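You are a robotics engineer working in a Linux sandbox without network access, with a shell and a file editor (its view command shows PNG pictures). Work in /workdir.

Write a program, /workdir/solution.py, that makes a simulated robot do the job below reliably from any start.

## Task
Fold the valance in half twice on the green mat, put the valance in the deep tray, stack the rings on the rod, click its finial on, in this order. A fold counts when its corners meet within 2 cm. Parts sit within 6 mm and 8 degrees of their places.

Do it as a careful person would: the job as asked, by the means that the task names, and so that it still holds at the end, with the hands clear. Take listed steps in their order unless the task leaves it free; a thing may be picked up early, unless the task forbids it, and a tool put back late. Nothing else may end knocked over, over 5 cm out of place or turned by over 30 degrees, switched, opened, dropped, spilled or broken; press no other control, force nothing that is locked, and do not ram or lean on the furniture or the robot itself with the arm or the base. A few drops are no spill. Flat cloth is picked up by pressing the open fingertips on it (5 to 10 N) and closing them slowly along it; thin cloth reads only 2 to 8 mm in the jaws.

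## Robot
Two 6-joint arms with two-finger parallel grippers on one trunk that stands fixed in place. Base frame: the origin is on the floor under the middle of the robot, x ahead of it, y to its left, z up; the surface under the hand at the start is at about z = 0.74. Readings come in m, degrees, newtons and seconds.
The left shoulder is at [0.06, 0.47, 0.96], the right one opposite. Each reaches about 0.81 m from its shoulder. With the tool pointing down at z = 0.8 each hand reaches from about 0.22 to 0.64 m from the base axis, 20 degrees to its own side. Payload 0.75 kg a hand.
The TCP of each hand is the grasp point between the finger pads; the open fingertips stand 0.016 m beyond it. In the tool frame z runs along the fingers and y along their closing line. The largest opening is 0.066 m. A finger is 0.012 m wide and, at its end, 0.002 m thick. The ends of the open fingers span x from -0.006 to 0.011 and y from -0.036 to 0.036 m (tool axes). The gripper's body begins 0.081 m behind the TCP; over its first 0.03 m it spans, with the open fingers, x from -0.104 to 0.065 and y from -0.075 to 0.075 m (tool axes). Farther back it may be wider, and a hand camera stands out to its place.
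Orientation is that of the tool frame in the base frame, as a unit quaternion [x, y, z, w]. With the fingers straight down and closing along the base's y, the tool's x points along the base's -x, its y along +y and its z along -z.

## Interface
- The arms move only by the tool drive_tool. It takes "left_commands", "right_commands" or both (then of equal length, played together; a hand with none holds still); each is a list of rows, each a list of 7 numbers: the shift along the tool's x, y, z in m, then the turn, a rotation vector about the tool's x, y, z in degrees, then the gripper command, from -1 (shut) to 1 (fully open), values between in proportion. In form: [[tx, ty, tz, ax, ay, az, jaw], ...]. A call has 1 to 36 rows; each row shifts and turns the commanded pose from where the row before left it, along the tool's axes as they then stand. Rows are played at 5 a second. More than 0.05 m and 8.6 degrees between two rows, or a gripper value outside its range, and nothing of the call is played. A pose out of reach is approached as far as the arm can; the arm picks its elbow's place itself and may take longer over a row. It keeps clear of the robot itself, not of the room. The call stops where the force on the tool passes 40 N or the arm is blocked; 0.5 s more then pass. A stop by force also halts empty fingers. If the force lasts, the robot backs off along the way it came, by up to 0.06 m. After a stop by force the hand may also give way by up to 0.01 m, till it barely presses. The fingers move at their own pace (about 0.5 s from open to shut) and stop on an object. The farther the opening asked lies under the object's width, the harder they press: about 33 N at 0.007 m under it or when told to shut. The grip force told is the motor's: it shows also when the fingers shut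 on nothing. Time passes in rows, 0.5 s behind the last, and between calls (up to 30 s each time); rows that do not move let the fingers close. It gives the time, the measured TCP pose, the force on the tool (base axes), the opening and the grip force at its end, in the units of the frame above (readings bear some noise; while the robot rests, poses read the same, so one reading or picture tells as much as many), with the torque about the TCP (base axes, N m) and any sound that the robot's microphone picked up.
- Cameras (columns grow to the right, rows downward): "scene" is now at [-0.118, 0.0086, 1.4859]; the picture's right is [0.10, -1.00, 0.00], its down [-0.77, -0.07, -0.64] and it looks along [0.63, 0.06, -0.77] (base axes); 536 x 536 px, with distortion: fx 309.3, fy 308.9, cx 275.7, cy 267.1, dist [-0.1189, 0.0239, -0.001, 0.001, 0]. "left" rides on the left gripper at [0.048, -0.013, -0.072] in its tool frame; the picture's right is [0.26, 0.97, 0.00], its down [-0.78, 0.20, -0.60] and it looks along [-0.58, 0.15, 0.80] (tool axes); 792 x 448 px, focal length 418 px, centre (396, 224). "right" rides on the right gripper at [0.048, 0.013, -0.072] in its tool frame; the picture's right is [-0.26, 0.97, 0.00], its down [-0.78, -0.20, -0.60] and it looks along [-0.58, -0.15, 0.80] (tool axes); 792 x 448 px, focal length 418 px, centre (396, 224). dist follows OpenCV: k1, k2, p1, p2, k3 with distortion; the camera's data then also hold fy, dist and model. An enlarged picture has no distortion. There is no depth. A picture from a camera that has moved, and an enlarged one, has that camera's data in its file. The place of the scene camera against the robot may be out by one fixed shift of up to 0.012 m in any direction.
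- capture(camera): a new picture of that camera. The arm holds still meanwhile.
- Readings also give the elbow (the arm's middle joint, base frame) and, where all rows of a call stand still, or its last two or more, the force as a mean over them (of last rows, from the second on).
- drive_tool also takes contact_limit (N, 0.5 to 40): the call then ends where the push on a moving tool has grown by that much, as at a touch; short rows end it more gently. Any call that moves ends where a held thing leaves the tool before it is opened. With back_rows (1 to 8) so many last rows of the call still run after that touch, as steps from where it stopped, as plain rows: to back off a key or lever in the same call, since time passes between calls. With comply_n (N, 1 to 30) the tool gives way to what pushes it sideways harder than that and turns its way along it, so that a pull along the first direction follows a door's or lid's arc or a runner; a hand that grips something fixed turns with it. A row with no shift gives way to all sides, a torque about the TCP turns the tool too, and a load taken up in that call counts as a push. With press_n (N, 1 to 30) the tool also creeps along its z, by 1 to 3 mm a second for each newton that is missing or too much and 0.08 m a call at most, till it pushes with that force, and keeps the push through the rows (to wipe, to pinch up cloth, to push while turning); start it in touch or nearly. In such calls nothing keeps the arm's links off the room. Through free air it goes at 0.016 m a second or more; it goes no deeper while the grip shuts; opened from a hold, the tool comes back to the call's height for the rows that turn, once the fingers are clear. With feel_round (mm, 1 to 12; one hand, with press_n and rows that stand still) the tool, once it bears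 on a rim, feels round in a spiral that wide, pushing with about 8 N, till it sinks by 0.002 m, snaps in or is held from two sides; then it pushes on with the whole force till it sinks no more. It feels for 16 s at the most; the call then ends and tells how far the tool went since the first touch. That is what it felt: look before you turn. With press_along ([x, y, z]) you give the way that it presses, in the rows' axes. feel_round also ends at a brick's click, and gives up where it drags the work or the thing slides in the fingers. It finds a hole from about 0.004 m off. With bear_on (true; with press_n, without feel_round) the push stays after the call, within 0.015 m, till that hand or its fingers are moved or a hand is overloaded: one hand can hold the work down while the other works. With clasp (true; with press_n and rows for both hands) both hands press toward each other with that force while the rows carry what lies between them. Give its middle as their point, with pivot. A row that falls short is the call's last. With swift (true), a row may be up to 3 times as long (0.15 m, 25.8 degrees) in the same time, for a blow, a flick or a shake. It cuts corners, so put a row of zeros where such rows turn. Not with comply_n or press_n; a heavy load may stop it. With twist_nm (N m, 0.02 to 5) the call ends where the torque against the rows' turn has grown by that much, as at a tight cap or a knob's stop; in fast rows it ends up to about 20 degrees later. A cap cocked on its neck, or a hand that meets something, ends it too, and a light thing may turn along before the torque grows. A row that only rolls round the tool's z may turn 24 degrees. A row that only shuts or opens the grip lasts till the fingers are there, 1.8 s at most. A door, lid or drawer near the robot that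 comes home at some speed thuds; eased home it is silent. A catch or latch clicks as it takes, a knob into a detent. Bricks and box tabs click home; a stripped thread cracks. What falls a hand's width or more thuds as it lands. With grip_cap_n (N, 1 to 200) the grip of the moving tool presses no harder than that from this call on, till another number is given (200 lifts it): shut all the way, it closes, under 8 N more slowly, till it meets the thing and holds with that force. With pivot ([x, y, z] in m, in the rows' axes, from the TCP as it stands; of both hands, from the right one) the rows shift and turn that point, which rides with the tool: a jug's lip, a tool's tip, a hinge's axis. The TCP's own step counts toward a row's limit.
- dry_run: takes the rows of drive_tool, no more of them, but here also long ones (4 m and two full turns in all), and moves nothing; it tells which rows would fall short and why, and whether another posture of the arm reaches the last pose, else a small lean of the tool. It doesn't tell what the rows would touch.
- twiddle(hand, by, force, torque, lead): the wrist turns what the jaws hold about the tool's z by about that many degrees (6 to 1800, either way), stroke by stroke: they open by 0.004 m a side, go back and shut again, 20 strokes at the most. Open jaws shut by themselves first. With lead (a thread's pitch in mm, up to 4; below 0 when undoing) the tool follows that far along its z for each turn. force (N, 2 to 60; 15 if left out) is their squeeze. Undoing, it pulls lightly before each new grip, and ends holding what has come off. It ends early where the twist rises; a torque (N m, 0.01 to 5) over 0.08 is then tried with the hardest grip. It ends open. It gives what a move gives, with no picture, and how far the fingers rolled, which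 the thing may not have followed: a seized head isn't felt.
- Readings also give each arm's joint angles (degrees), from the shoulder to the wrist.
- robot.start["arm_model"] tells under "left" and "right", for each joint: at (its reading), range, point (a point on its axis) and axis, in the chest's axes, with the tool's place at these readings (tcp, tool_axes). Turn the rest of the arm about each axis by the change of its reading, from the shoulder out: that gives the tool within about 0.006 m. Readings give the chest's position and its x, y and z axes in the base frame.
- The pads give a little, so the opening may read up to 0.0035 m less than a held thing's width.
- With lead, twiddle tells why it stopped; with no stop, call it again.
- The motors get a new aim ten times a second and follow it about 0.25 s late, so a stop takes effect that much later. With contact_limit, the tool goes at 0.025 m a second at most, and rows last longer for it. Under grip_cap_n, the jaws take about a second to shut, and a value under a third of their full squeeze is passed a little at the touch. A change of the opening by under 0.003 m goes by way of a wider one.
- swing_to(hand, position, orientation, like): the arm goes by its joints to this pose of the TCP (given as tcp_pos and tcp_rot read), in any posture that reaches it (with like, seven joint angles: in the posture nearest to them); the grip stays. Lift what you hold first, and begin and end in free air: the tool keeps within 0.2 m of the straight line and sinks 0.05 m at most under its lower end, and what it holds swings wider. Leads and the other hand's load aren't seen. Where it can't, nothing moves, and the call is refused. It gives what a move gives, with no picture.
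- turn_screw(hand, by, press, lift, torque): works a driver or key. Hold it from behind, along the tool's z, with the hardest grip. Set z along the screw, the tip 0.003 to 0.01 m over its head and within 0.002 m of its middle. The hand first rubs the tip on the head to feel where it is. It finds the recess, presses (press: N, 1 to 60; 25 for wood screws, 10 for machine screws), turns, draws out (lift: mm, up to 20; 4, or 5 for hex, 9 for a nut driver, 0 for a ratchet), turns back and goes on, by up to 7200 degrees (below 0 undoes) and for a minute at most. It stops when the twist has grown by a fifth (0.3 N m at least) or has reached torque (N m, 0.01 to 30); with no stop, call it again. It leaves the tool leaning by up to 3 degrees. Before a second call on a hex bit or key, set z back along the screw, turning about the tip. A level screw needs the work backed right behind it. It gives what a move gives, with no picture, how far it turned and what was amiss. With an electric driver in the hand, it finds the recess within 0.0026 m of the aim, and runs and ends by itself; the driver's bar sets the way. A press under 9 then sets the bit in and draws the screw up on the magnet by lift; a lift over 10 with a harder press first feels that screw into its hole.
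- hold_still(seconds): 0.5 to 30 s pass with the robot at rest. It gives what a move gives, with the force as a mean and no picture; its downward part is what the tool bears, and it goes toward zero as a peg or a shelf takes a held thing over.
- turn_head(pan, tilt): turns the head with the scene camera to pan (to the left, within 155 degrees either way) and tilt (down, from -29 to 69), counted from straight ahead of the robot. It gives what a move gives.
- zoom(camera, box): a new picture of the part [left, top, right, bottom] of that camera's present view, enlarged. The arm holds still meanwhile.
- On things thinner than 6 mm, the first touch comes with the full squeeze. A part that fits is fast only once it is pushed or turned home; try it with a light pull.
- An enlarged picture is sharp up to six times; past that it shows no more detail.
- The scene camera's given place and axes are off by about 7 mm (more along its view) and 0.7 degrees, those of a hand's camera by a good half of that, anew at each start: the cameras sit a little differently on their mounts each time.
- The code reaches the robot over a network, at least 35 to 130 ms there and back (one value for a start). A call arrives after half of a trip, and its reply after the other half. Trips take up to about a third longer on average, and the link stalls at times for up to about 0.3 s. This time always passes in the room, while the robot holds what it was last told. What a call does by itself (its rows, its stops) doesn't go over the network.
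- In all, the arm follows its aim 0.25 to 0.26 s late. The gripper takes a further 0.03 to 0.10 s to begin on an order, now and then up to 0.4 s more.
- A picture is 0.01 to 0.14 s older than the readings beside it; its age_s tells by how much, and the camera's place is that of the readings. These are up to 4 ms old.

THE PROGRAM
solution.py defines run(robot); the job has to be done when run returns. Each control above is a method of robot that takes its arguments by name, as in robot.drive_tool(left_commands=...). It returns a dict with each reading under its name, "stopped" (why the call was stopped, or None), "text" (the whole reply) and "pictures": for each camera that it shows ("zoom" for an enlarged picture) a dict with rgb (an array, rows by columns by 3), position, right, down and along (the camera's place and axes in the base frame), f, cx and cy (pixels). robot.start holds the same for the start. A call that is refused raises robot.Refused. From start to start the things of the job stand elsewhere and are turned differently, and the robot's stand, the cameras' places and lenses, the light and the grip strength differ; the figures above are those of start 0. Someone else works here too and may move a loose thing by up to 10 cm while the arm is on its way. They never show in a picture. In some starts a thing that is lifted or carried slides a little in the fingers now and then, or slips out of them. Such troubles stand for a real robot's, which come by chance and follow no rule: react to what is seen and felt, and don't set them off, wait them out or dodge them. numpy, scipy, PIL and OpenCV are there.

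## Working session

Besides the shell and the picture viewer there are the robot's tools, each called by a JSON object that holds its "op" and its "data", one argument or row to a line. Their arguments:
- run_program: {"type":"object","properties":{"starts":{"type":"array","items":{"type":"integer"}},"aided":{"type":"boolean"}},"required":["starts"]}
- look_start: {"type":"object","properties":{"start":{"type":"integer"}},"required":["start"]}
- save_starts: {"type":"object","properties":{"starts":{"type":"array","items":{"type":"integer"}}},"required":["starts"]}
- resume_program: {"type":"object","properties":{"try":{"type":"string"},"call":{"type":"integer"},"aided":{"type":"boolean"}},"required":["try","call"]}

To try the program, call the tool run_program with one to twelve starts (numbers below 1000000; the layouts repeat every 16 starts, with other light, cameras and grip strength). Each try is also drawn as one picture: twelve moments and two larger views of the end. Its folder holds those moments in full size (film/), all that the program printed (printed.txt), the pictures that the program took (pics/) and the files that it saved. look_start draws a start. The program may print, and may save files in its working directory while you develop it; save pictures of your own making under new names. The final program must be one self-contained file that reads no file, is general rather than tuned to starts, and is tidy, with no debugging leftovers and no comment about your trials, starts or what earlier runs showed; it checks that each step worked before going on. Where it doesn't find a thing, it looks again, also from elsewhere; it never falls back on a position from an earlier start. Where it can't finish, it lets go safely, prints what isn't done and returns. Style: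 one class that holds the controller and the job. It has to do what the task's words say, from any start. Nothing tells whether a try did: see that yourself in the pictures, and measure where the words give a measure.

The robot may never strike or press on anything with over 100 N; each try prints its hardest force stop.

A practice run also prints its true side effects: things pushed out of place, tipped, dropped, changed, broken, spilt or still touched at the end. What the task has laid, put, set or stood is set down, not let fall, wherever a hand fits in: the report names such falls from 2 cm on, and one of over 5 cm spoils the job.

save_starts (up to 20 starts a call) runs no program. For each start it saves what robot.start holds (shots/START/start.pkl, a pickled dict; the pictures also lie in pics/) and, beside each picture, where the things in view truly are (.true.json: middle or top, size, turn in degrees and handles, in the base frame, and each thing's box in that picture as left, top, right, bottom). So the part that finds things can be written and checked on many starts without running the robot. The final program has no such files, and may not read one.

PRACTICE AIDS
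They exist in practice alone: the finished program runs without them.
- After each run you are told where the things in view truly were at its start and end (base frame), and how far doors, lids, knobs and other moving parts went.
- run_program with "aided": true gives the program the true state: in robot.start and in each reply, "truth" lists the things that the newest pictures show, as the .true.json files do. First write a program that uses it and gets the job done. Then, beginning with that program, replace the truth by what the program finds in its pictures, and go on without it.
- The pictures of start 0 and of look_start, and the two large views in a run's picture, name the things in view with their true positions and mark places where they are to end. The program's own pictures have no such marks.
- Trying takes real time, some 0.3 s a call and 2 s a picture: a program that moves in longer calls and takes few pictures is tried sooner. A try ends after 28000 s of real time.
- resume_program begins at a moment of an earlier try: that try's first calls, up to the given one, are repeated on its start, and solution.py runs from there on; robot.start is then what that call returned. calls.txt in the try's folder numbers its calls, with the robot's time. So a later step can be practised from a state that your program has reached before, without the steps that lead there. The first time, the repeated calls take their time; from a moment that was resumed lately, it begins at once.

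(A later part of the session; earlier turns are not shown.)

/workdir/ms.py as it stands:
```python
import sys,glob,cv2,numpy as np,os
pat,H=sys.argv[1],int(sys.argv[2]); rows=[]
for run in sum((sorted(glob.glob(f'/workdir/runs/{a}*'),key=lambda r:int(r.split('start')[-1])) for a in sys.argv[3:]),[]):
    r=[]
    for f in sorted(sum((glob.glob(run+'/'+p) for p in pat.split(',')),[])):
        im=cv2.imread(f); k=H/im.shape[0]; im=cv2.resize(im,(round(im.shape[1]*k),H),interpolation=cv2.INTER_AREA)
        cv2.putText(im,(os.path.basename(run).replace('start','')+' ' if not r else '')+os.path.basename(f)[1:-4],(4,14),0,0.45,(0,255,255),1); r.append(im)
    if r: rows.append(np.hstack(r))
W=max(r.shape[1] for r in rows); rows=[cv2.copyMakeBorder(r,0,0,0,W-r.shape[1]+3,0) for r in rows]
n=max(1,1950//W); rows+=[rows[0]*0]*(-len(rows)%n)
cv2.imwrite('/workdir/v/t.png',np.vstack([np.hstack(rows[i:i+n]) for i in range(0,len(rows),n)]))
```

```bash
cd /workdir && grep -h "^variant\|^REL\|^pinched\|OUT" runs/09[12]*/log.txt | cut -c1-150; python3 ms.py 's*_hang.png,s*_base.png' 310 091 && python3 - <<'E'
import cv2,glob,numpy as np
rows=[]
for r in ('091','092'):
    fs=sorted(glob.glob(f'/workdir/runs/{r}*/s*.png')); fs=[f for f in fs if 'cloth' not in f]
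    rows.append(np.hstack([cv2.resize(cv2.imread(f),(450,450),interpolation=cv2.INTER_AREA) for f in (fs[0],fs[1],fs[3],fs[9])]))
cv2.imwrite('/workdir/v/t.png',np.vstack(rows))
E
```

```text
variant 417
pinched #64 t=104 [('r', [264.0, 46.0, -0.0], 6.1, 2.5, 8.9), ('l', [490.0, 35.0, 3.0], 2.3, 2.1, 8.5)]
REL hang hand [265.5 217.7 189. ] B [267. 220.  31.] A,C,D less B [[-2, -7, -7], [4, 2, 0], [12, 26, 6]]
REL base hand [261.8  25.   10.5] B [268. 180.   2.] A,C,D less B [[-5, -1, -1], [-2, 11, -1], [12, 7, 3]]
REL hang hand [264.9 217.3 187.3] B [268. 225.  29.] A,C,D less B [[-1, -13, -8], [-2, 0, 1], [10, 12, 5]]
REL tilt hand [261.4  23.9  11.3] B [266. 184.   2.] A,C,D less B [[-2, -2, -1], [-1, 6, 1], [14, 3, 5]]
REL hang hand [264.9 220.1 190.3] B [266. 227.  31.] A,C,D less B [[1, -12, -9], [-4, -2, 2], [13, 11, 4]]
REL drag hand [261.7 -11.5  12.3] B [264. 144.   2.] A,C,D less B [[1, 2, -1], [1, 10, -1], [20, 9, 5]]
REL hang hand [264.  218.3 188.8] B [267. 234.  30.] A,C,D less B [[1, -12, -9], [-3, 0, 1], [14, 11, 4]]
REL taut hand [262.3  -1.5  11.8] B [265. 156.   3.] A,C,D less B [[-2, 1, -2], [0, 8, 0], [18, 6, 5]]
REL hang hand [264.2 218.4 188.1] B [267. 232.  29.] A,C,D less B [[1, -9, -9], [-3, -1, 1], [14, 11, 4]]
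variant 416
pinched #64 t=114 [('r', [263.0, 49.0, 2.0], 7.6, 2.0, 9.4), ('l', [494.0, 32.0, 3.0], 5.3, 7.5, 11.7)]
REL hang hand [263.6 216.7 187.4] B [274. 198.  27.] A,C,D less B [[-3, -13, -9], [9, -3, 4], [20, 27, 2]]
REL base hand [261.7  23.3   9.4] B [278. 169.   3.] A,C,D less B [[-3, 0, -2], [-3, 18, -2], [18, 16, 1]]
REL hang hand [264.  218.8 191.4] B [273. 207.  31.] A,C,D less B [[-4, -11, -12], [2, 7, 1], [17, 24, 5]]
REL tilt hand [261.   26.4  13. ] B [278. 176.   4.] A,C,D less B [[-3, 1, -3], [-2, 14, -3], [20, 13, 2]]
REL hang hand [264.  217.6 187.4] B [279. 206.  26.] A,C,D less B [[-5, -11, -10], [2, 4, 3], [20, 21, 4]]
REL drag hand [261.1 -11.   10.5] B [274. 137.   4.] A,C,D less B [[-5, 4, -3], [-1, 15, -3], [22, 16, 2]]
REL hang hand [264.7 219.7 193.5] B [274. 210.  31.] A,C,D less B [[-9, -10, -10], [-3, 14, 2], [17, 28, 3]]
REL taut hand [261.1  -1.9  12.2] B [274. 146.   3.] A,C,D less B [[-5, 4, -2], [2, 14, -2], [24, 15, 3]]
REL hang hand [263.2 218.4 192.2] B [275. 209.  30.] A,C,D less B [[-9, -10, -10], [-2, 11, 2], [18, 26, 4]]Traceback (most recent call last):
  File "<stdin>", line 5, in <module>
IndexError: list index out of range
```

View /workdir/v/t.png

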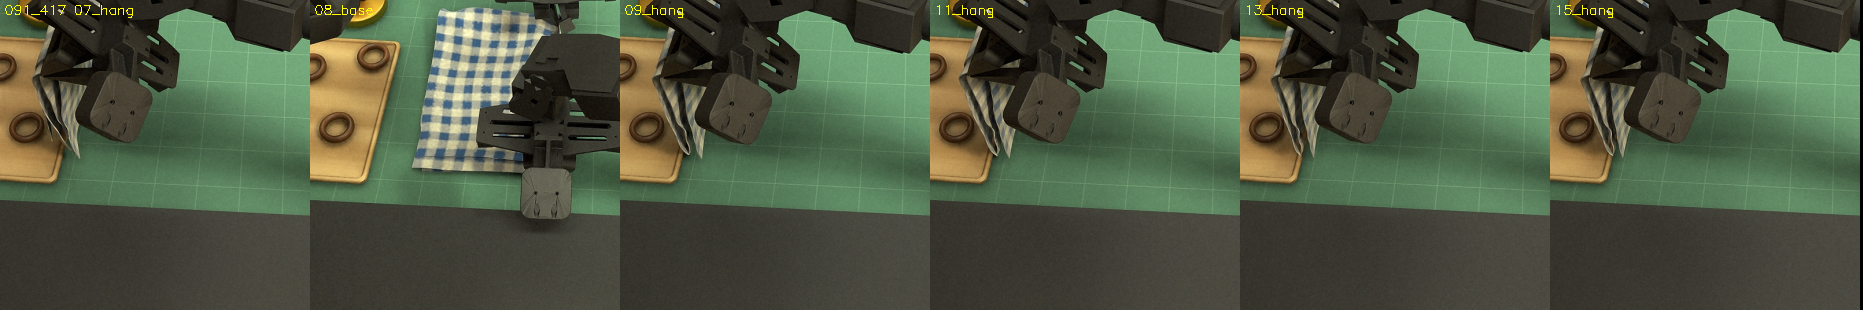

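```bash
cd /workdir; ls; wc -l src/*; cat src/60_cloth*
```

```text
__pycache__
base.py
build.py
cloth.py
dev.py
e1.py
e10.py
e11.py
e12.py
e13.py
e14.py
e15.py
e16.py
e17.py
e18.py
e19.py
e2.py
e20.py
e21.py
e22.py
e23.py
e24.py
e25.py
e26.py
e27.py
e28.py
e29.py
e3.py
e30.py
e31.py
e32.py
e33.py
e34.py
e35.py
e36.py
e37.py
e38.py
e39.py
e4.py
e40.py
e41.py
e42.py
e43.py
e44.py
e45.py
e46.py
e47.py
e48.py
e49.py
e5.py
e50.py
e51.py
e52.py
e53.py
e54.py
e55.py
e56.py
e57.py
e6.py
e7.py
e8.py
e9.py
ed.py
fitarm.py
full.py
grid.py
mk.sh
ms.py
off1.py
pics
rel.py
runs
seq.py
sheet.py
shots
solution.py
src
st2.py
start0
t.py
t1.py
t2.py
t3.py
t4.py
t5.py
t6.py
t7.py
t8.py
t_aim.py
t_cal.py
t_cl.py
t_cl2.py
t_col.py
t_fin.py
t_flap.py
t_fr.py
t_geo.py
t_hov.py
t_lay.py
t_loc.py
t_loc2.py
t_prof.py
t_st.py
t_top.py
tab.py
tips.py
tools.py
v
zs.py
   79 src/00_head.py
   55 src/10_geom.py
  117 src/20_cam.py
   91 src/30_arm.py
  143 src/40_move.py
   66 src/50_look.py
  117 src/53_locate.py
  147 src/55_find.py
  295 src/60_cloth.py
  299 src/70_rings.py
   37 src/80_job.py
 1446 total

    # ------------------------------------------------------------------ handling cloth

    def across(self, hand, point, closing, height):
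        """A pose at the point whose fingers close along this direction, leaning outward as needed."""
        ahead = self.left_of(closing)
        ahead = ahead * np.sign(ahead @ (point - self.shoulder[hand][:2]))
        pose = self.downward(self.at(point, height), self.yaw_of(ahead))
        return self.reachable(hand, pose, -pose[:3, 1])

    def has_cloth(self, hand):
        return self.state[hand + "_finger_gap"] > 0.0008

    def come_down(self, poses, gap):
        """Bring the open hands down on these poses from above."""
        self.travel({hand: self.reachable(hand, self.shifted(pose, 0.1 * UP)) for hand, pose in poses.items()}, gap)
        self.move({hand: self.reachable(hand, self.shifted(pose, 0.03 * UP)) for hand, pose in poses.items()}, grip_cap_n=200)
        self.move(poses, speed=0.05)

    def rise(self, hands, height=0.1):
        """Take the hands straight up, to this height at least."""
        lifts = {hand: max(MAT_Z + height - self.goal[hand][2, 3], 0) * UP for hand in hands}
        self.move({hand: self.reachable(hand, self.shifted(self.goal[hand], lift)) for hand, lift in lifts.items()}, speed=0.12)
        for hand in hands:
            self.anchor(hand)

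    def pinch(self, poses, gap=0.04, tries=3):
        """Pleat up the cloth between the fingers at both hands' poses; a hand that gets none tries farther in and lower."""
        middle = np.mean([pose[:3, 3] for pose in poses.values()], axis=0)
        for _ in range(tries):
            self.come_down(poses, gap)
            if not self.grip(poses, 0.003, 6):
                self.grip(poses, 0.003, 2)
            self.grip(poses, 0.0, 3, grip_cap_n=8)
            self.st('pinched',poses)
            poses = {hand: self.shifted(pose, 0.002 * self.unit(middle - pose[:3, 3]) - 0.001 * UP)
                     for hand, pose in poses.items() if not self.has_cloth(hand)}
            if not poses:
                return
            self.rise(poses, 0.05)
        raise Slipped

    def scoop(self, holds, reach=0.032):
        """Slide one finger under a folded edge while the other comes over it; holds are (edge, way inward, yaw)."""
        def pose(hand, gap):
            edge, inward, yaw = holds[hand]
            tilt = np.radians(16 if hand == "left" else 23)
            axes = self.turn(tilt * np.cross(np.r_[inward, 0], UP)) @ self.downward(UP, yaw)[:3, :3]
            closing = axes[:, 1] * np.sign(axes[:2, 1] @ inward)
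            lower = self.at(edge + (reach - 0.005 - gap * np.cos(tilt)) * inward, 0.002 * np.sin(tilt))
            lean = closing * np.sign(np.cross(lower - self.shoulder[hand], UP) @ closing)
            return self.reachable(hand, self.pose(lower + gap / 2 * closing, axes), lean)

        gaps = np.linspace(reach + 0.002, 0.006, 8)
        self.come_down({hand: pose(hand, gaps[0]) for hand in holds}, gaps[0])
        if not self.play({hand: [(pose(hand, gap), gap) for gap in gaps[1:]] for hand in holds}):
            self.play({hand: [(pose(hand, gaps[-1]), gaps[-1])] * 2 for hand in holds})
        self.grip(holds, 0.0, 3, grip_cap_n=12)
        self.st('scooped')
        if not all(map(self.has_cloth, holds)):
            raise Slipped

    def take_hold(self, stretch=0.0):
        """Note how the two hands hold the cloth, to carry it as on a bar.  Gives the bar's middle and direction."""
        left, right = (self.goal[hand][:2, 3] for hand in HANDS)
        heading = self.yaw_of(left - right) - 90
        self.span = np.linalg.norm(left - right) + stretch
        self.hold = {hand: self.turn(-np.radians(heading) * UP) @ self.goal[hand][:3, :3] for hand in HANDS}
        return (left + right) / 2, heading

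    def bar(self, heading, stations):
        """The hands' paths that take the bar, square to the heading, through (x, y, height) stations."""
        paths = {}
        for hand, side in zip(HANDS, (1, -1)):
            axes = self.turn(np.radians(heading) * UP) @ self.hold[hand]
            offset = side * self.span / 2 * self.left_of(self.heading(heading))
            paths[hand] = [self.reachable(hand, self.pose(self.at(offset + (x, y), height), axes)) for x, y, height in stations]
        return paths

    def carry(self, heading, stations, speed=0.12, rest=0):
        if not self.move(self.bar(heading, stations), speed, rest=rest) or not all(map(self.has_cloth, HANDS)):
            raise Slipped
        for hand in HANDS:
            self.anchor(hand)

    def lay(self, heading, start, path, gap, sweep, speed=0.1):
        """Hang the cloth, lay it down along a path of (distance from start, height), and sweep the open fingers out of it."""
        stations = [(*(start + distance * self.heading(heading)), height) for distance, height in path + sweep]
        self.carry(heading, stations[:1], rest=4)
        self.carry(heading, stations[1:len(path)], speed)
        self.grip(HANDS, gap, 2)
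        self.move(self.bar(heading, stations[len(path):]), speed=0.1)
        self.park(*HANDS)

    # ------------------------------------------------------------------ the valance

    def see_tray(self):
        """The deep tray's middle and the direction of its long side."""
        for centre, size in (((0.43, -0.28), 0.6), ((0.5, -0.2), 1.1)):
            tray = self.find_tray(self.scene_view(self.at(centre, 0), size), "deep tray", np.array(centre))
            if tray is not None:
                return tray
        raise Failed("the deep tray is not to be seen")

    def choose_lane(self):
        """Where to fold: where both hands reach, left of the deep tray and beyond the mat's near edge."""
        centre, yaw = self.see_tray()
        left = centre[1] + np.abs(self.heading(yaw)[::-1]) @ DEEP_TRAY[:2] / 2
        self.lane = max(0.035, left + VALANCE[1] / 2 + 0.015)
        rgb, places = self.top_view(self.scene_view(self.at((0.3, 0), 0), 0.5), (0.3, 0), 0.4, pixel=0.002)
        self.near = max(0.25, places[self.is_mat(rgb).mean(axis=1) > 0.3, 0, 0].min(initial=0.3) + 0.018)
        self.note('lane',self.lane,self.near)

    def open_out(self, outline):
        """Hang the valance by the ends of a short edge and lay it down flat."""
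        flap = None if self.hangs else self.flap_holds(outline)
        holds = flap or self.edge_holds(outline, 0.01 if self.count_folds(outline) == 0 else 0.028)
        self.pinch({"left": self.across("left", *holds["left"], 0.002 if flap else -PRESS),
                    "right": self.across("right", *holds["right"], -PRESS)}, 0.036)
        self.rise(HANDS, 0.08)
        self.hangs += 1
        self.hold = {hand: self.downward(UP, yaw)[:3, :3] for hand, yaw in zip(HANDS, (-90, 90))}
        for heading, x, height, slack in ((-30 if flap else 0, 0.4, 0.25, 0.085), (0, 0.3, 0.48, 0.072)):
            self.span = VALANCE[1] - slack
            self.carry(heading, [(x, self.lane, height)], 0.2)
        self.span = VALANCE[1] - 0.062
        path = [(-0.06, 0.5), (-0.04, 0.46), (0.055, 0.385), (0.275, 0.17), (0.385, 0.06), (0.42, 0.03)]
        self.lay(0, np.array([0.275, self.lane]), path, 0.024, [(0.425, 0.07), (0.33, 0.15)], 0.15)

    def fold_first(self, outline):
        """Lift the valance by the middles of its long edges, so that it hangs double, and lay it down so."""
        self.learn_corner(outline)
        corners = self.corners(outline)
        edges = {hand: self.along(outline, corners[index], way, VALANCE[0] / 2)
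                 for hand, index, way in (("left", 3, -1), ("right", 0, 1))}
        self.pinch({hand: self.across(hand, point + 0.016 * inward, self.left_of(inward), -PRESS)
                    for hand, (point, inward) in edges.items()})
        middle, _ = self.take_hold(0.004)
        for back, height in ((0.015, 0.1), (0.065, 0.27)):
            self.carry(0, [(middle[0] - back, self.lane, height)], 0.15)
        path = [(-0.025, 0.25), (-0.01, 0.225), (0.1, 0.14), (0.2, 0.045), (0.23, 0.012), (0.245, 0.008)]
        self.lay(0, np.array([self.near, self.lane]), path, 0.024, [(0.28, 0.02), (0.28, 0.1)], 0.12)

    def stroke(self, hand, point, closing, height, shift):
        """Touch the cloth with the fingertips and draw it along."""
        pose = self.across(hand, point, closing, height)
        self.come_down({hand: pose}, 0.012)
        self.move({hand: self.shifted(pose, np.r_[shift, 0])}, speed=0.02, rest=1)
        self.rise([hand])
        self.park(hand)

    def dress(self, hand, outline, floor, folds):
        """Bring the corners together: a light touch draws the top layer along, a firmer one also the one under it.

        Gives the outline and how far the corners then lie apart.
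        """
        touch, sense, stalls, before = TOUCH[folds], 1, 0, None
        for strokes in range(8):
            outline = self.see_cloth((outline.min(axis=0) + outline.max(axis=0)) / 2, FOLDED[folds].max() + 0.16, floor + 0.003)
            origin, ways, top, nearest, leftmost = self.see_corners(outline, FOLDED[folds], floor + TOUCH[folds] + 0.002)
            loose = np.hypot(np.linalg.norm([nearest - top, leftmost - top], axis=1), (0.003 * folds, 0.004)).max()
            notch = np.linalg.norm(nearest - leftmost)
            apart, firm = max(loose, notch), folds == 2 and notch > loose
            if before is not None and before[0] == firm and before[1] - apart < 0.001:
                stalls += 1
                moved = np.linalg.norm(origin + top @ ways - before[2]) > 0.004
                touch += 0.001 if moved else -0.0015
                sense *= -1 if moved and firm else 1
            if folds == 1:
                excess = np.maximum(top - (0.011, 0.006), 0)
                way, length = (0.6 * excess[1], 0) - excess, 1.3 * np.linalg.norm(excess) + 0.003
                done = np.linalg.norm(excess) < 0.0025 or (stalls > 1 and apart < 0.017)
            else:
                way = sense * (nearest - leftmost) if firm else (nearest + leftmost) / 2 + 0.002 - top
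                length, done = 1.5 * (apart - 0.0125) if firm else apart - 0.009, apart < 0.0145 + 0.0005 * strokes
            self.note('top', folds, top * 1000, nearest * 1000, leftmost * 1000, np.array([loose, notch, touch]) * 1000, firm, stalls)
            if done or strokes == 7:
                return outline, apart
            before, inset = (firm, apart, origin + top @ ways), (0.02, 0.012) if firm else (0.027, 0.021)
            self.stroke(hand, origin + (top + inset) @ ways, ways[1], floor + touch - 0.003 * firm,
                        np.clip(length, 0.006, 0.014) * self.unit(way) @ ways)

    def fold_second(self, outline):
        """Lift the double valance by the middles of its crease and of its lower layer's free edge, and lay it to the left."""
        near, inward, far = self.middles(outline)
        bare, ahead = self.bare_strip(near, inward), self.unit(far - near)
        self.note('bare', bare)
        near = near + P['side'] * self.left_of(inward) + (bare - 0.0135) / 2 * inward
        self.pinch({"right": self.downward(self.at(near, -0.003), self.yaw_of(-inward)),
                    "left": self.across("left", far - 0.018 * ahead, self.left_of(ahead), -PRESS)}, tries=1)
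        middle, heading = self.take_hold(0.002)
        self.carry(heading, [(*middle, 0.08)])
        self.carry(-90, [(*middle, 0.2)])
        path = [(-0.018, 0.185), (-0.006, 0.16), (0.072, 0.1), (0.132, 0.045), (0.162, 0.014), (0.174, 0.012)]
        self.lay(-90, np.array([middle[0], self.lane + 0.163]), path, 0.028, [(0.204, 0.025), (0.204, 0.1)])

    def fold_valance(self):
        """Take the valance on from whatever state it is seen in, till it lies folded twice.

        A poor first fold is hung out again; twice over, since the cloth's bias wants the same face up.
        """
        for _ in range(14):
            outline = self.see_cloth((0.5, self.lane), 0.7)
            folds = self.count_folds(outline)
            self.checkpoint(f'folds{folds}')
            if folds:
                outline, apart = self.dress("left", outline, 0, folds)
                self.checkpoint(f'dressed{folds}')
                if folds == 2:
                    return
                if apart > MEET or self.bare_strip(*self.middles(outline)[:2]) < 0.008:
                    folds = None
            elif self.hangs and self.hangs % 2 == 0:
                folds = None
            try:
                {None: self.open_out, 0: self.fold_first, 1: self.fold_second}[folds](outline)
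            except Slipped:
                self.note('SLIP')
                self.let_go()
        raise Failed("the valance would not lie folded")

    def slide_tray(self, place, yaw):
        """Slide the deep tray there by its left wall.  Gives its middle and direction before and after."""
        def wall(middle, direction, height):
            point = middle + (DEEP_TRAY[1] - TRAY_RIM) / 2 * self.left_of(self.heading(direction))
            return self.downward(self.at(point, height), direction, 10)

        tray, first = self.see_tray(), None
        for _ in range(4):
            self.travel({"right": self.reachable("right", wall(*tray, 0.1))}, 0.02)
            held = self.move({"right": [wall(*tray, height) for height in (0.05, 0.019)]}, speed=0.08)
            if held:
                self.grip(["right"], 0.0, 3, grip_cap_n=200)
                held = abs(self.state["right_finger_gap"] - TRAY_RIM) < 0.0025
            self.st('wall',['right'])
            if held:
                self.move({"right": wall(place, yaw, 0.019)}, speed=0.1, rest=2)
            self.grip(["right"], 0.018, 2)
            self.rise(["right"])
            self.park("right")
            taken, tray = tray, self.see_tray()
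            if held and first is None:
                first = taken[0] + tray[0] - place, taken[1]
            self.note('tray',taken[0]*1000,taken[1],tray[0]*1000,tray[1])
            if first is not None and np.linalg.norm(tray[0] - place) < 0.012 and abs(tray[1] - yaw) < 4:
                return first, tray
        raise Failed("the deep tray could not be slid")

    def drag_in(self, outline, tray):
        """Take the folded valance by its crease and drag it low over the tray's wall, which keeps the layers together."""
        (x, y), yaw = tray
        corners = self.corners(outline)
        inward = self.left_of(self.unit(corners[1] - corners[0]))
        length = np.linalg.norm(corners[1] - corners[0])
        self.scoop({hand: (self.along(outline, corners[0], 1, distance)[0], inward, self.yaw_of(way * self.left_of(inward)))
                    for hand, distance, way in (("left", 0.022, 1), ("right", length - 0.026, -1))})
        middle, heading = self.take_hold()
        self.hold = {hand: self.downward(UP, own)[:3, :3] for hand, own in zip(HANDS, (90, -90))}
        self.carry(heading, [(*middle, 0.045)], 0.08)
        path = (0.12, 0.055), (0.06, 0.055), (0.0, 0.05), (-0.045, 0.035), (-0.068, 0.019)
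        self.carry(87 + yaw, [(x + 0.008, y + side, height) for side, height in path], 0.08)
        self.grip(HANDS, 0.024, 2)
        self.move(self.bar(87 + yaw, [(x + 0.008, y - 0.076, height) for height in (0.04, 0.1)]), speed=0.1)
        self.park(*HANDS)

    def lies_in(self, outline, tray):
        offsets = (outline - tray[0]) @ self.turn(np.radians(tray[1]) * UP)[:2, :2]
        return (np.abs(offsets) < DEEP_TRAY[:2] / 2).all()

    def put_in_tray(self):
        """Draw the tray up to the folded valance, put that in, and slide the tray back."""
        outline = self.see_cloth((0.4, self.lane + 0.08), 0.5)
        corners = self.corners(outline)
        self.tray_home, tray = self.slide_tray((corners[0] + corners[1]) / 2 + (0.01, -0.039 - DEEP_TRAY[1] / 2), 0)
        for _ in range(3):
            try:
                self.drag_in(outline, tray)
            except Slipped:
                self.note('SLIP')
                self.let_go()
            self.checkpoint('dragged')
            outline = self.see_cloth(tray[0], 0.4, TRAY_FLOOR + 0.003)
            if self.lies_in(outline, tray) or self.count_folds(outline) != 2:
                break
        if not self.lies_in(outline, tray) or self.count_folds(outline) != 2:
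            raise Failed("the valance does not lie folded in the tray")
        apart = self.dress("right", outline, TRAY_FLOOR, 2)[1]
        self.return_tray()
        if apart > MEET:
            print(f"Not done: the corners of the valance lie {100 * apart:.1f} cm apart in the tray.")

    def return_tray(self):
        home, self.tray_home = self.tray_home, None
        if home is not None:
            self.slide_tray(*home)
```

```bash
cd /workdir; cat src/00_head.py src/30_arm.py src/40_move.py src/80_job.py
```

```text
"""Open out and fold a valance, lay it in the deep tray, stack the rings on the rod, click the finial on.

All places are kept in the frame of the cutting mat, whose printed grid serves to correct the
cameras and, through the hand cameras, the arms.  Poses are 4 x 4 matrices; a hand's pose is that
of the point between its fingertips.
"""
import contextlib

import cv2
import numpy as np
from scipy import ndimage
from scipy.optimize import least_squares
from scipy.spatial.transform import Rotation

HANDS = ("left", "right")
UP = np.array([0.0, 0.0, 1.0])
MAT_Z = 0.74
MAT_RGB = np.array([85.0, 122.0, 88.0], np.float32)   # pictures are balanced to give the mat this colour
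GRID = 0.05
MAX_GAP = 0.066
TIP = np.array([0.003, 0.0, 0.016])   # middle of the fingertips in the tool frame
PRESS = 0.002                         # how far below the surface the fingertips are sent, for 5 to 10 N
REACH = 0.578                         # shoulder to wrist, with the elbow still a little bent
WRIST_BEND = np.radians(119)
SIGHTS = ((0.34, 0.18, 0.19, 10, 0), (0.56, 0.17, 0.15, -25, 25), (0.56, 0.3, 0.16, -70, 0),   # x, y, height, yaw and lean
          (0.42, 0.4, 0.15, -110, 0), (0.3, 0.3, 0.15, -45, -12), (0.45, 0.25, 0.15, -20, 10),  # from which to see the grid
          (0.6, 0.35, 0.15, -30, 20), (0.36, 0.2, 0.15, -60, 0))

VALANCE = np.array([0.477, 0.347])
FOLDED = {1: np.array([0.24, 0.349]), 2: np.array([0.235, 0.167])}   # the top layer's size, by number of folds
TOUCH = {1: 0.0025, 2: 0.006}         # height of fingertips that draw along the top layer only
MEET = 0.02                           # corners this close have met
RUMPLED = 0.96                        # part of its length that a rumpled edge spans
DEEP_TRAY = np.array([0.30, 0.24, 0.03])
RING_TRAY = np.array([0.21, 0.15, 0.009])
TRAY_FLOOR, TRAY_RIM = 0.005, 0.005
RING_RADIUS, RING_HEIGHT = 0.021, 0.0105
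BASE_RADIUS, BASE_HEIGHT = 0.040, 0.0155
SHAFT_RADIUS, SHAFT_TOP, PEG_TOP = 0.0113, 0.078, 0.089
FINIAL = ((0.015, 0), (0.0167, 0.003), (0.017, 0.018), (0.0132, 0.027), (0.006, 0.031))   # radius and height
PARTS = {"ring": (RING_RADIUS, RING_HEIGHT / 2, 0.0008),   # radius, its height, and that of the fingertips
         "finial": (0.0165, 0.014, 0.0055)}
LIKE_ENOUGH = {"ring": 0.55, "finial": 0.5, "rod": 0.55, "deep tray": 0.8, "ring tray": 0.8}


class Failed(Exception):
    """A step could not be finished."""


class Slipped(Exception):
    """The cloth is not, or no longer, in both hands."""


class Job:
    def __init__(self, robot):
        self.robot = robot
        self.state = robot.start
        self.phase = None                                  # where the grid's lines lie
        self.scene_error = np.eye(4)
        self.gains = {}
        self.hangs = 0                                     # how often the valance has been hung out, which turns it over
        self.stacked = 0
        self.misses = []                                   # places where a part has been tried for
        self.carried = None                                # the part in the left hand, and where it was taken
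        self.tray_home = None                              # where the deep tray belongs, while it is drawn up
        self.shoulder, self.links = {}, {}
        for hand in HANDS:
            model = robot.start["arm_model"][hand]
            points = np.array([model["point"][i] for i in (1, 3, 5)] + [model["tcp"]])
            self.shoulder[hand] = points[0] + robot.start["chest position"]
            self.links[hand] = np.linalg.norm(np.diff(points, axis=0), axis=1)
        self.errors = {hand: np.zeros(19) for hand in HANDS}
        self.sightings = {hand: [] for hand in HANDS}
        self.tip_pixels = {}
        self.command = {hand: self.reading(hand) for hand in HANDS}
        self.goal = {hand: self.where(hand) for hand in HANDS}
        self.adrift = set(HANDS)                           # hands whose command isn't known exactly
        self.gap = {hand: MAX_GAP for hand in HANDS}

    # ------------------------------------------------------------------ arm model

    def reading(self, hand):
        return self.pose(self.state[hand + "_tcp_pos"], Rotation.from_quat(self.state[hand + "_tcp_rot"]).as_matrix())

    def joints(self, hand, tool):
        """Axis of each joint, and a point on it, with the tool at this pose and the elbow up."""
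        upper, fore, palm = self.links[hand]
        shoulder, wrist = self.shoulder[hand], tool[:3, 3] - palm * tool[:3, 2]
        span = min(np.linalg.norm(wrist - shoulder), upper + fore - 1e-4)
        out = self.unit(wrist - shoulder)
        hinge = self.unit(np.cross(UP, out))
        foot = (span ** 2 + upper ** 2 - fore ** 2) / (2 * span)
        elbow = shoulder + foot * out + np.sqrt(max(upper ** 2 - foot ** 2, 0)) * np.cross(out, hinge)
        forearm = self.unit(wrist - elbow)
        return [(UP, shoulder), (hinge, shoulder), (hinge, elbow), (forearm, wrist),
                (self.unit(np.cross(forearm, tool[:3, 2])), wrist), (tool[:3, 2], wrist)]

    def arm_error(self, joints, errors):
        """The motion that takes the tool from where it is read to where it is."""
        shoulder, elbow = joints[0][1], joints[2][1]
        tilt = self.turn([*errors[9:11], 0])
        motion = self.pose(shoulder - tilt @ shoulder + errors[6:9], tilt)
        stretch = {2: errors[11] * self.unit(elbow - shoulder), 3: errors[12] * joints[3][0]}
        for index, (axis, point) in enumerate(joints):
            turn = self.turn(axis * errors[index])
            motion = motion @ self.pose(point - turn @ point + stretch.get(index, 0), turn)
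        return motion

    def true_pose(self, hand, read):
        return self.arm_error(self.joints(hand, read), self.errors[hand]) @ read @ self.pose(TIP)

    def command_for(self, hand, pose):
        tool = read = pose @ self.pose(-TIP)
        for _ in range(4):
            read = np.linalg.inv(self.arm_error(self.joints(hand, read), self.errors[hand])) @ tool
        return read

    def where(self, hand):
        return self.true_pose(hand, self.reading(hand))

    def mounted(self, mount, errors):
        """The hand camera's true pose in the tool frame, from the one that is told."""
        return self.pose(mount[:3, 3] + errors[13:16], self.turn(errors[16:19]) @ mount[:3, :3])

    def fit_arm(self, hand):
        """Joint offsets, link lengths and camera mount that explain all that the hand camera has seen."""
        usual = np.repeat([0.03, 0.06, 0.008, 0.005, 0.001, 0.005, 0.007], [3, 3, 3, 2, 2, 3, 3])

        def misses(errors):
            parts = [errors / usual]
            for read, joints, mount, seen in self.sightings[hand]:
                camera = self.arm_error(joints, errors) @ read @ self.mounted(mount, errors)
                parts += [(camera[:3, 3] - seen[:3, 3]) / 0.0004,
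                          cv2.Rodrigues(camera[:3, :3] @ seen[:3, :3].T)[0].ravel() / 0.0015]
            if hand in self.tip_pixels:
                view, pixels = self.tip_pixels[hand]
                camera = dict(view, pose=self.mounted(view["mount"], errors))
                parts.append((self.project(camera, self.tip_corners(hand)) - pixels).ravel() / 2)
            return np.concatenate(parts)

        wanted = self.command_for(hand, self.goal[hand])
        self.errors[hand] = least_squares(misses, self.errors[hand], x_scale=usual, loss="soft_l1", f_scale=2,
                                          max_nfev=15).x
        self.goal[hand] = self.true_pose(hand, wanted)

    @staticmethod
    def tip_corners(hand):
        """The four inner corners of the open fingertips in the tool frame."""
        side = (MAX_GAP / 2 + 0.0006) * (1 if hand == "left" else -1)
        return TIP + [(0.0048, -side, 0), (-0.0048, -side, 0), (0.0048, side, 0), (-0.0048, side, 0)]

    def find_tips(self, hand, views):
        """Find the open fingertips: what stays dark in views of different backgrounds."""
        rgb = np.array([cv2.GaussianBlur(view["rgb"], (0, 0), 0.7) for view in views], np.float32)
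        green = np.sort(rgb[..., 1] - 0.5 * rgb[..., 0], axis=0)[-2]
        dark = green < 0.55 * np.median(green[:60])
        flip = 1 if hand == "left" else -1
        expected = self.project(dict(views[0], pose=self.mounted(views[0]["mount"], self.errors[hand])),
                                self.tip_corners(hand))
        rows, columns = np.nonzero(ndimage.binary_opening(dark))
        points, pixels = np.c_[columns, rows], []
        for near, way in zip(expected, ((1, -1), (1, 0.25), (-0.3, -1), (-1, -0.15))):
            close = points[np.abs(points - near).max(axis=1) < 55]
            if not len(close):
                return
            score = close @ (way[0] * flip, way[1])
            pixels.append(close[score > score.max() - 0.7].mean(axis=0))
        if np.abs(pixels - expected).max() < 45:
            self.tip_pixels[hand] = ({key: views[0][key] for key in ("f", "cx", "cy", "mount")}, np.array(pixels))

    # ------------------------------------------------------------------ moving

    def joint_change(self, joints, start, end):
        """The small turns of the joints that take the tool from start to end."""
        columns = [np.r_[np.cross(axis, start[:3, 3] - point), axis] for axis, point in joints]
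        motion = np.r_[end[:3, 3] - start[:3, 3], self.turn_of(end[:3, :3] @ start[:3, :3].T)]
        return np.linalg.lstsq(np.transpose(columns), motion, rcond=3e-3)[0]

    @staticmethod
    def slack(joints):
        """How far each joint rests from its command after turning forward, and after turning back."""
        weight = joints[5][1] + 0.1 * joints[5][0]
        arm, forearm = (np.linalg.norm((weight - joints[index][1])[:2]) for index in (1, 2))
        sag = [0, min(2.8 * arm - 0.24, 1.2), np.clip(7.7 * forearm - 1.5, 0.4, 1.4), 0, 0, 0.05]
        friction = [np.interp(arm, (0.35, 0.6), (0.35, 0.15)), min(0.1 + 1.3 * arm, 0.78), 0.5, 0.2, 0.18, 0.35]
        return np.radians(np.subtract(sag, friction)), np.radians(np.add(sag, friction))

    def commands(self, hand, poses, insist):
        """Commands that lead the poses by as much as the joints will stay behind."""
        last, command, commands = self.reading(hand), self.command[hand], []
        lag = self.joint_change(self.joints(hand, last), command, last)
        for pose in poses:
            if pose is not None:
                wanted = self.command_for(hand, pose)
                joints = self.joints(hand, wanted)
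                low, high = self.slack(joints)
                if insist:
                    low, high = np.minimum(low, lag), np.maximum(high, lag)
                lag = np.clip(lag - 8 * self.joint_change(joints, last, wanted), low, high)
                led = self.arm_error(joints, np.r_[-lag, np.zeros(13)]) @ wanted
                length, angle = self.apart(command, led)
                last, command = wanted, self.between(command, led, 1 / max(1, length / 0.049, angle / 8.4))
            commands.append(command)
        return commands

    def row(self, start, end, gap):
        shift = start[:3, :3].T @ (end[:3, 3] - start[:3, 3])
        turn = np.degrees(self.turn_of(start[:3, :3].T @ end[:3, :3]))
        return [float(value) for value in (*shift, *turn, np.clip(2 * gap / MAX_GAP - 1, -1, 1))]

    def play(self, steps, insist=False, **options):
        """Play one call of (pose, gap) steps for each hand named; no pose holds still.  True if it ran to its end."""
        rows, ends = {}, {}
        for hand, own in steps.items():
            poses, gaps = zip(*own)
            commands = [self.command[hand]] + self.commands(hand, poses, insist)
            rows[hand + "_commands"] = [self.row(*step) for step in zip(commands, commands[1:], gaps)]
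            ends[hand] = commands[-1]
        self.state = self.robot.drive_tool(**rows, **options)
        whole = not self.state["stopped"] and "out of reach" not in self.state["text"]
        for hand, own in steps.items():
            self.gap[hand] = own[-1][1]
            if whole:
                self.command[hand] = ends[hand]
                self.goal[hand] = ([self.goal[hand]] + [pose for pose, _ in own if pose is not None])[-1]
            else:
                self.command[hand], self.goal[hand] = self.reading(hand), self.where(hand)
                self.adrift.add(hand)
        return whole

    def move(self, paths, speed=0.2, gap=None, rest=0, **options):
        """Take the hands together through their lists of poses, the jaws going to gap on the way."""
        poses = {hand: [self.goal[hand]] + (path if isinstance(path, list) else [path]) for hand, path in paths.items()}
        steps = {hand: [] for hand in paths}
        for leg in range(len(next(iter(poses.values()))) - 1):
            length, angle = np.max([self.apart(*own[leg:leg + 2]) for own in poses.values()], axis=0)
            count = int(np.ceil(max(1, angle / 7.5, 5 * length / speed) - 1e-3))
            for hand, own in poses.items():
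                steps[hand] += [(self.between(own[leg], own[leg + 1], (index + 1) / count),
                                 self.gap[hand] if gap is None else gap) for index in range(count)]
        steps = {hand: own + own[-1:] * rest for hand, own in steps.items()}
        for first in range(0, len(next(iter(steps.values()))), 36):
            if not self.play({hand: own[first:first + 36] for hand, own in steps.items()}, **options):
                return False
        return True

    def settle(self, hands, within=0.001, tries=3):
        """Take out what the joints' friction has left between the hands and their goals."""
        for _ in range(tries):
            off = [hand for hand in hands if self.apart(self.where(hand), self.goal[hand])[0] > within]
            if not off:
                break
            self.play({hand: [(self.goal[hand], self.gap[hand])] for hand in off}, insist=True)

    def grip(self, hands, gap, rows=1, **options):
        """Bring the jaws to this gap, evenly over so many rows."""
        return self.play({hand: [(None, own) for own in np.linspace(self.gap[hand], gap, rows + 1)[1:]]
                          for hand in hands}, **options)

    def anchor(self, hand):
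        """After a stop the robot's command isn't known exactly; in free air, set it anew."""
        if hand in self.adrift:
            command = self.command_for(hand, self.goal[hand])
            self.state = self.robot.swing_to(hand=hand, position=command[:3, 3].tolist(),
                                             orientation=Rotation.from_matrix(command[:3, :3]).as_quat().tolist(),
                                             like=list(map(float, self.state[hand + "_joint angles"])))
            self.command[hand] = command
            self.adrift.remove(hand)

    def can_reach(self, hand, poses):
        commands = [self.command[hand]] + [self.command_for(hand, pose) for pose in poses]
        rows = [self.row(*step, self.gap[hand]) for step in zip(commands, commands[1:])]
        return "every row is in reach" in self.robot.dry_run(**{hand + "_commands": rows})


    def bearing(self, hand, place):
        return self.yaw_of(place[:2] - self.shoulder[hand][:2])

    def wrist_span(self, hand, pose):
        return np.linalg.norm(pose[:3, 3] - (self.links[hand][2] + TIP[2]) * pose[:3, 2] - self.shoulder[hand])

    def reachable(self, hand, pose, axis=None):
        """The pose, leaning about a level axis by as much as the arm needs to reach it; near the trunk, only sideways."""
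        if axis is None:
            outward = (pose[:3, 3] - self.shoulder[hand]) * (np.clip(10 * pose[0, 3] - 3, 0, 1), 1, 0)
            axis = self.unit(np.cross(outward, UP))
        for lean in np.radians(np.arange(0, 65, 1)):
            leaning = self.pose(pose[:3, 3], self.turn(lean * axis) @ pose[:3, :3])
            forearm = self.joints(hand, leaning @ self.pose(-TIP))[3][0]
            if self.wrist_span(hand, leaning) <= REACH and forearm @ leaning[:3, 2] > np.cos(WRIST_BEND):
                break
        return leaning

    def travel(self, poses, gap=None):
        """Go through free air to these poses, turning each wrist the way round that its range allows."""
        paths = {}
        for hand, pose in poses.items():
            ends = self.goal[hand], pose
            twists = [(self.yaw_of(-end[:, 0]) - self.bearing(hand, end[:3, 3]) + 180) % 360 - 180 for end in ends]
            middle = self.between(*ends, 0.5)
            if abs(twists[1] - twists[0]) > 60:
                middle = self.downward(middle[:3, 3], self.bearing(hand, middle[:3, 3]) + np.mean(twists))
            paths[hand] = [self.reachable(hand, middle), pose]
        self.move(paths, speed=0.25, gap=gap)
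        for hand in poses:
            self.anchor(hand)

    def rest_pose(self, hand):
        side = 1 if hand == "left" else -1
        return self.downward(self.at((0.24, 0.44 * side), 0.3), -15 * side)

    def park(self, *hands):
        self.travel({hand: self.rest_pose(hand) for hand in hands})

    # ------------------------------------------------------------------ the job

    def let_go(self):
        """Set down what the hands hold, open them and take them clear."""
        if self.carried is not None:
            self.put_back()
        lowered = {}
        for hand in HANDS:
            x, y, height = self.goal[hand][:3, 3] - MAT_Z * UP
            if self.gap[hand] == 0 and self.has_cloth(hand) and height > 0.06:
                pose = self.pose(self.at((min(x + height, 0.6), y), 0.04), self.goal[hand][:3, :3])
                lowered[hand] = self.reachable(hand, pose)
        if lowered:
            self.move(lowered, speed=0.12)
        self.grip([hand for hand in HANDS if self.gap[hand] < 0.028] or HANDS, 0.028, 2)
        self.rise(HANDS, 0.15)
        self.park(*HANDS)

    def run(self):
        steps = [("fold the valance twice", (self.calibrate, self.choose_lane, self.fold_valance)),
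                 ("put the valance in the deep tray", (self.put_in_tray,)),
                 ("stack the rings on the rod", (self.stack_rings,)),
                 ("click the finial on", (self.click_finial,))]
        try:
            while steps:
                for action in steps[0][1]:
                    action()
                    self.checkpoint(action.__name__)
                steps.pop(0)
            self.note('DONE')
        except (Failed, self.robot.Refused) as error:
            print(f"Not done: {', '.join(name for name, _ in steps)} ({error}).")
            self.note('FAILED',error)
            for tidy_up in (self.let_go, self.return_tray):
                with contextlib.suppress(Failed, self.robot.Refused):
                    tidy_up()
```

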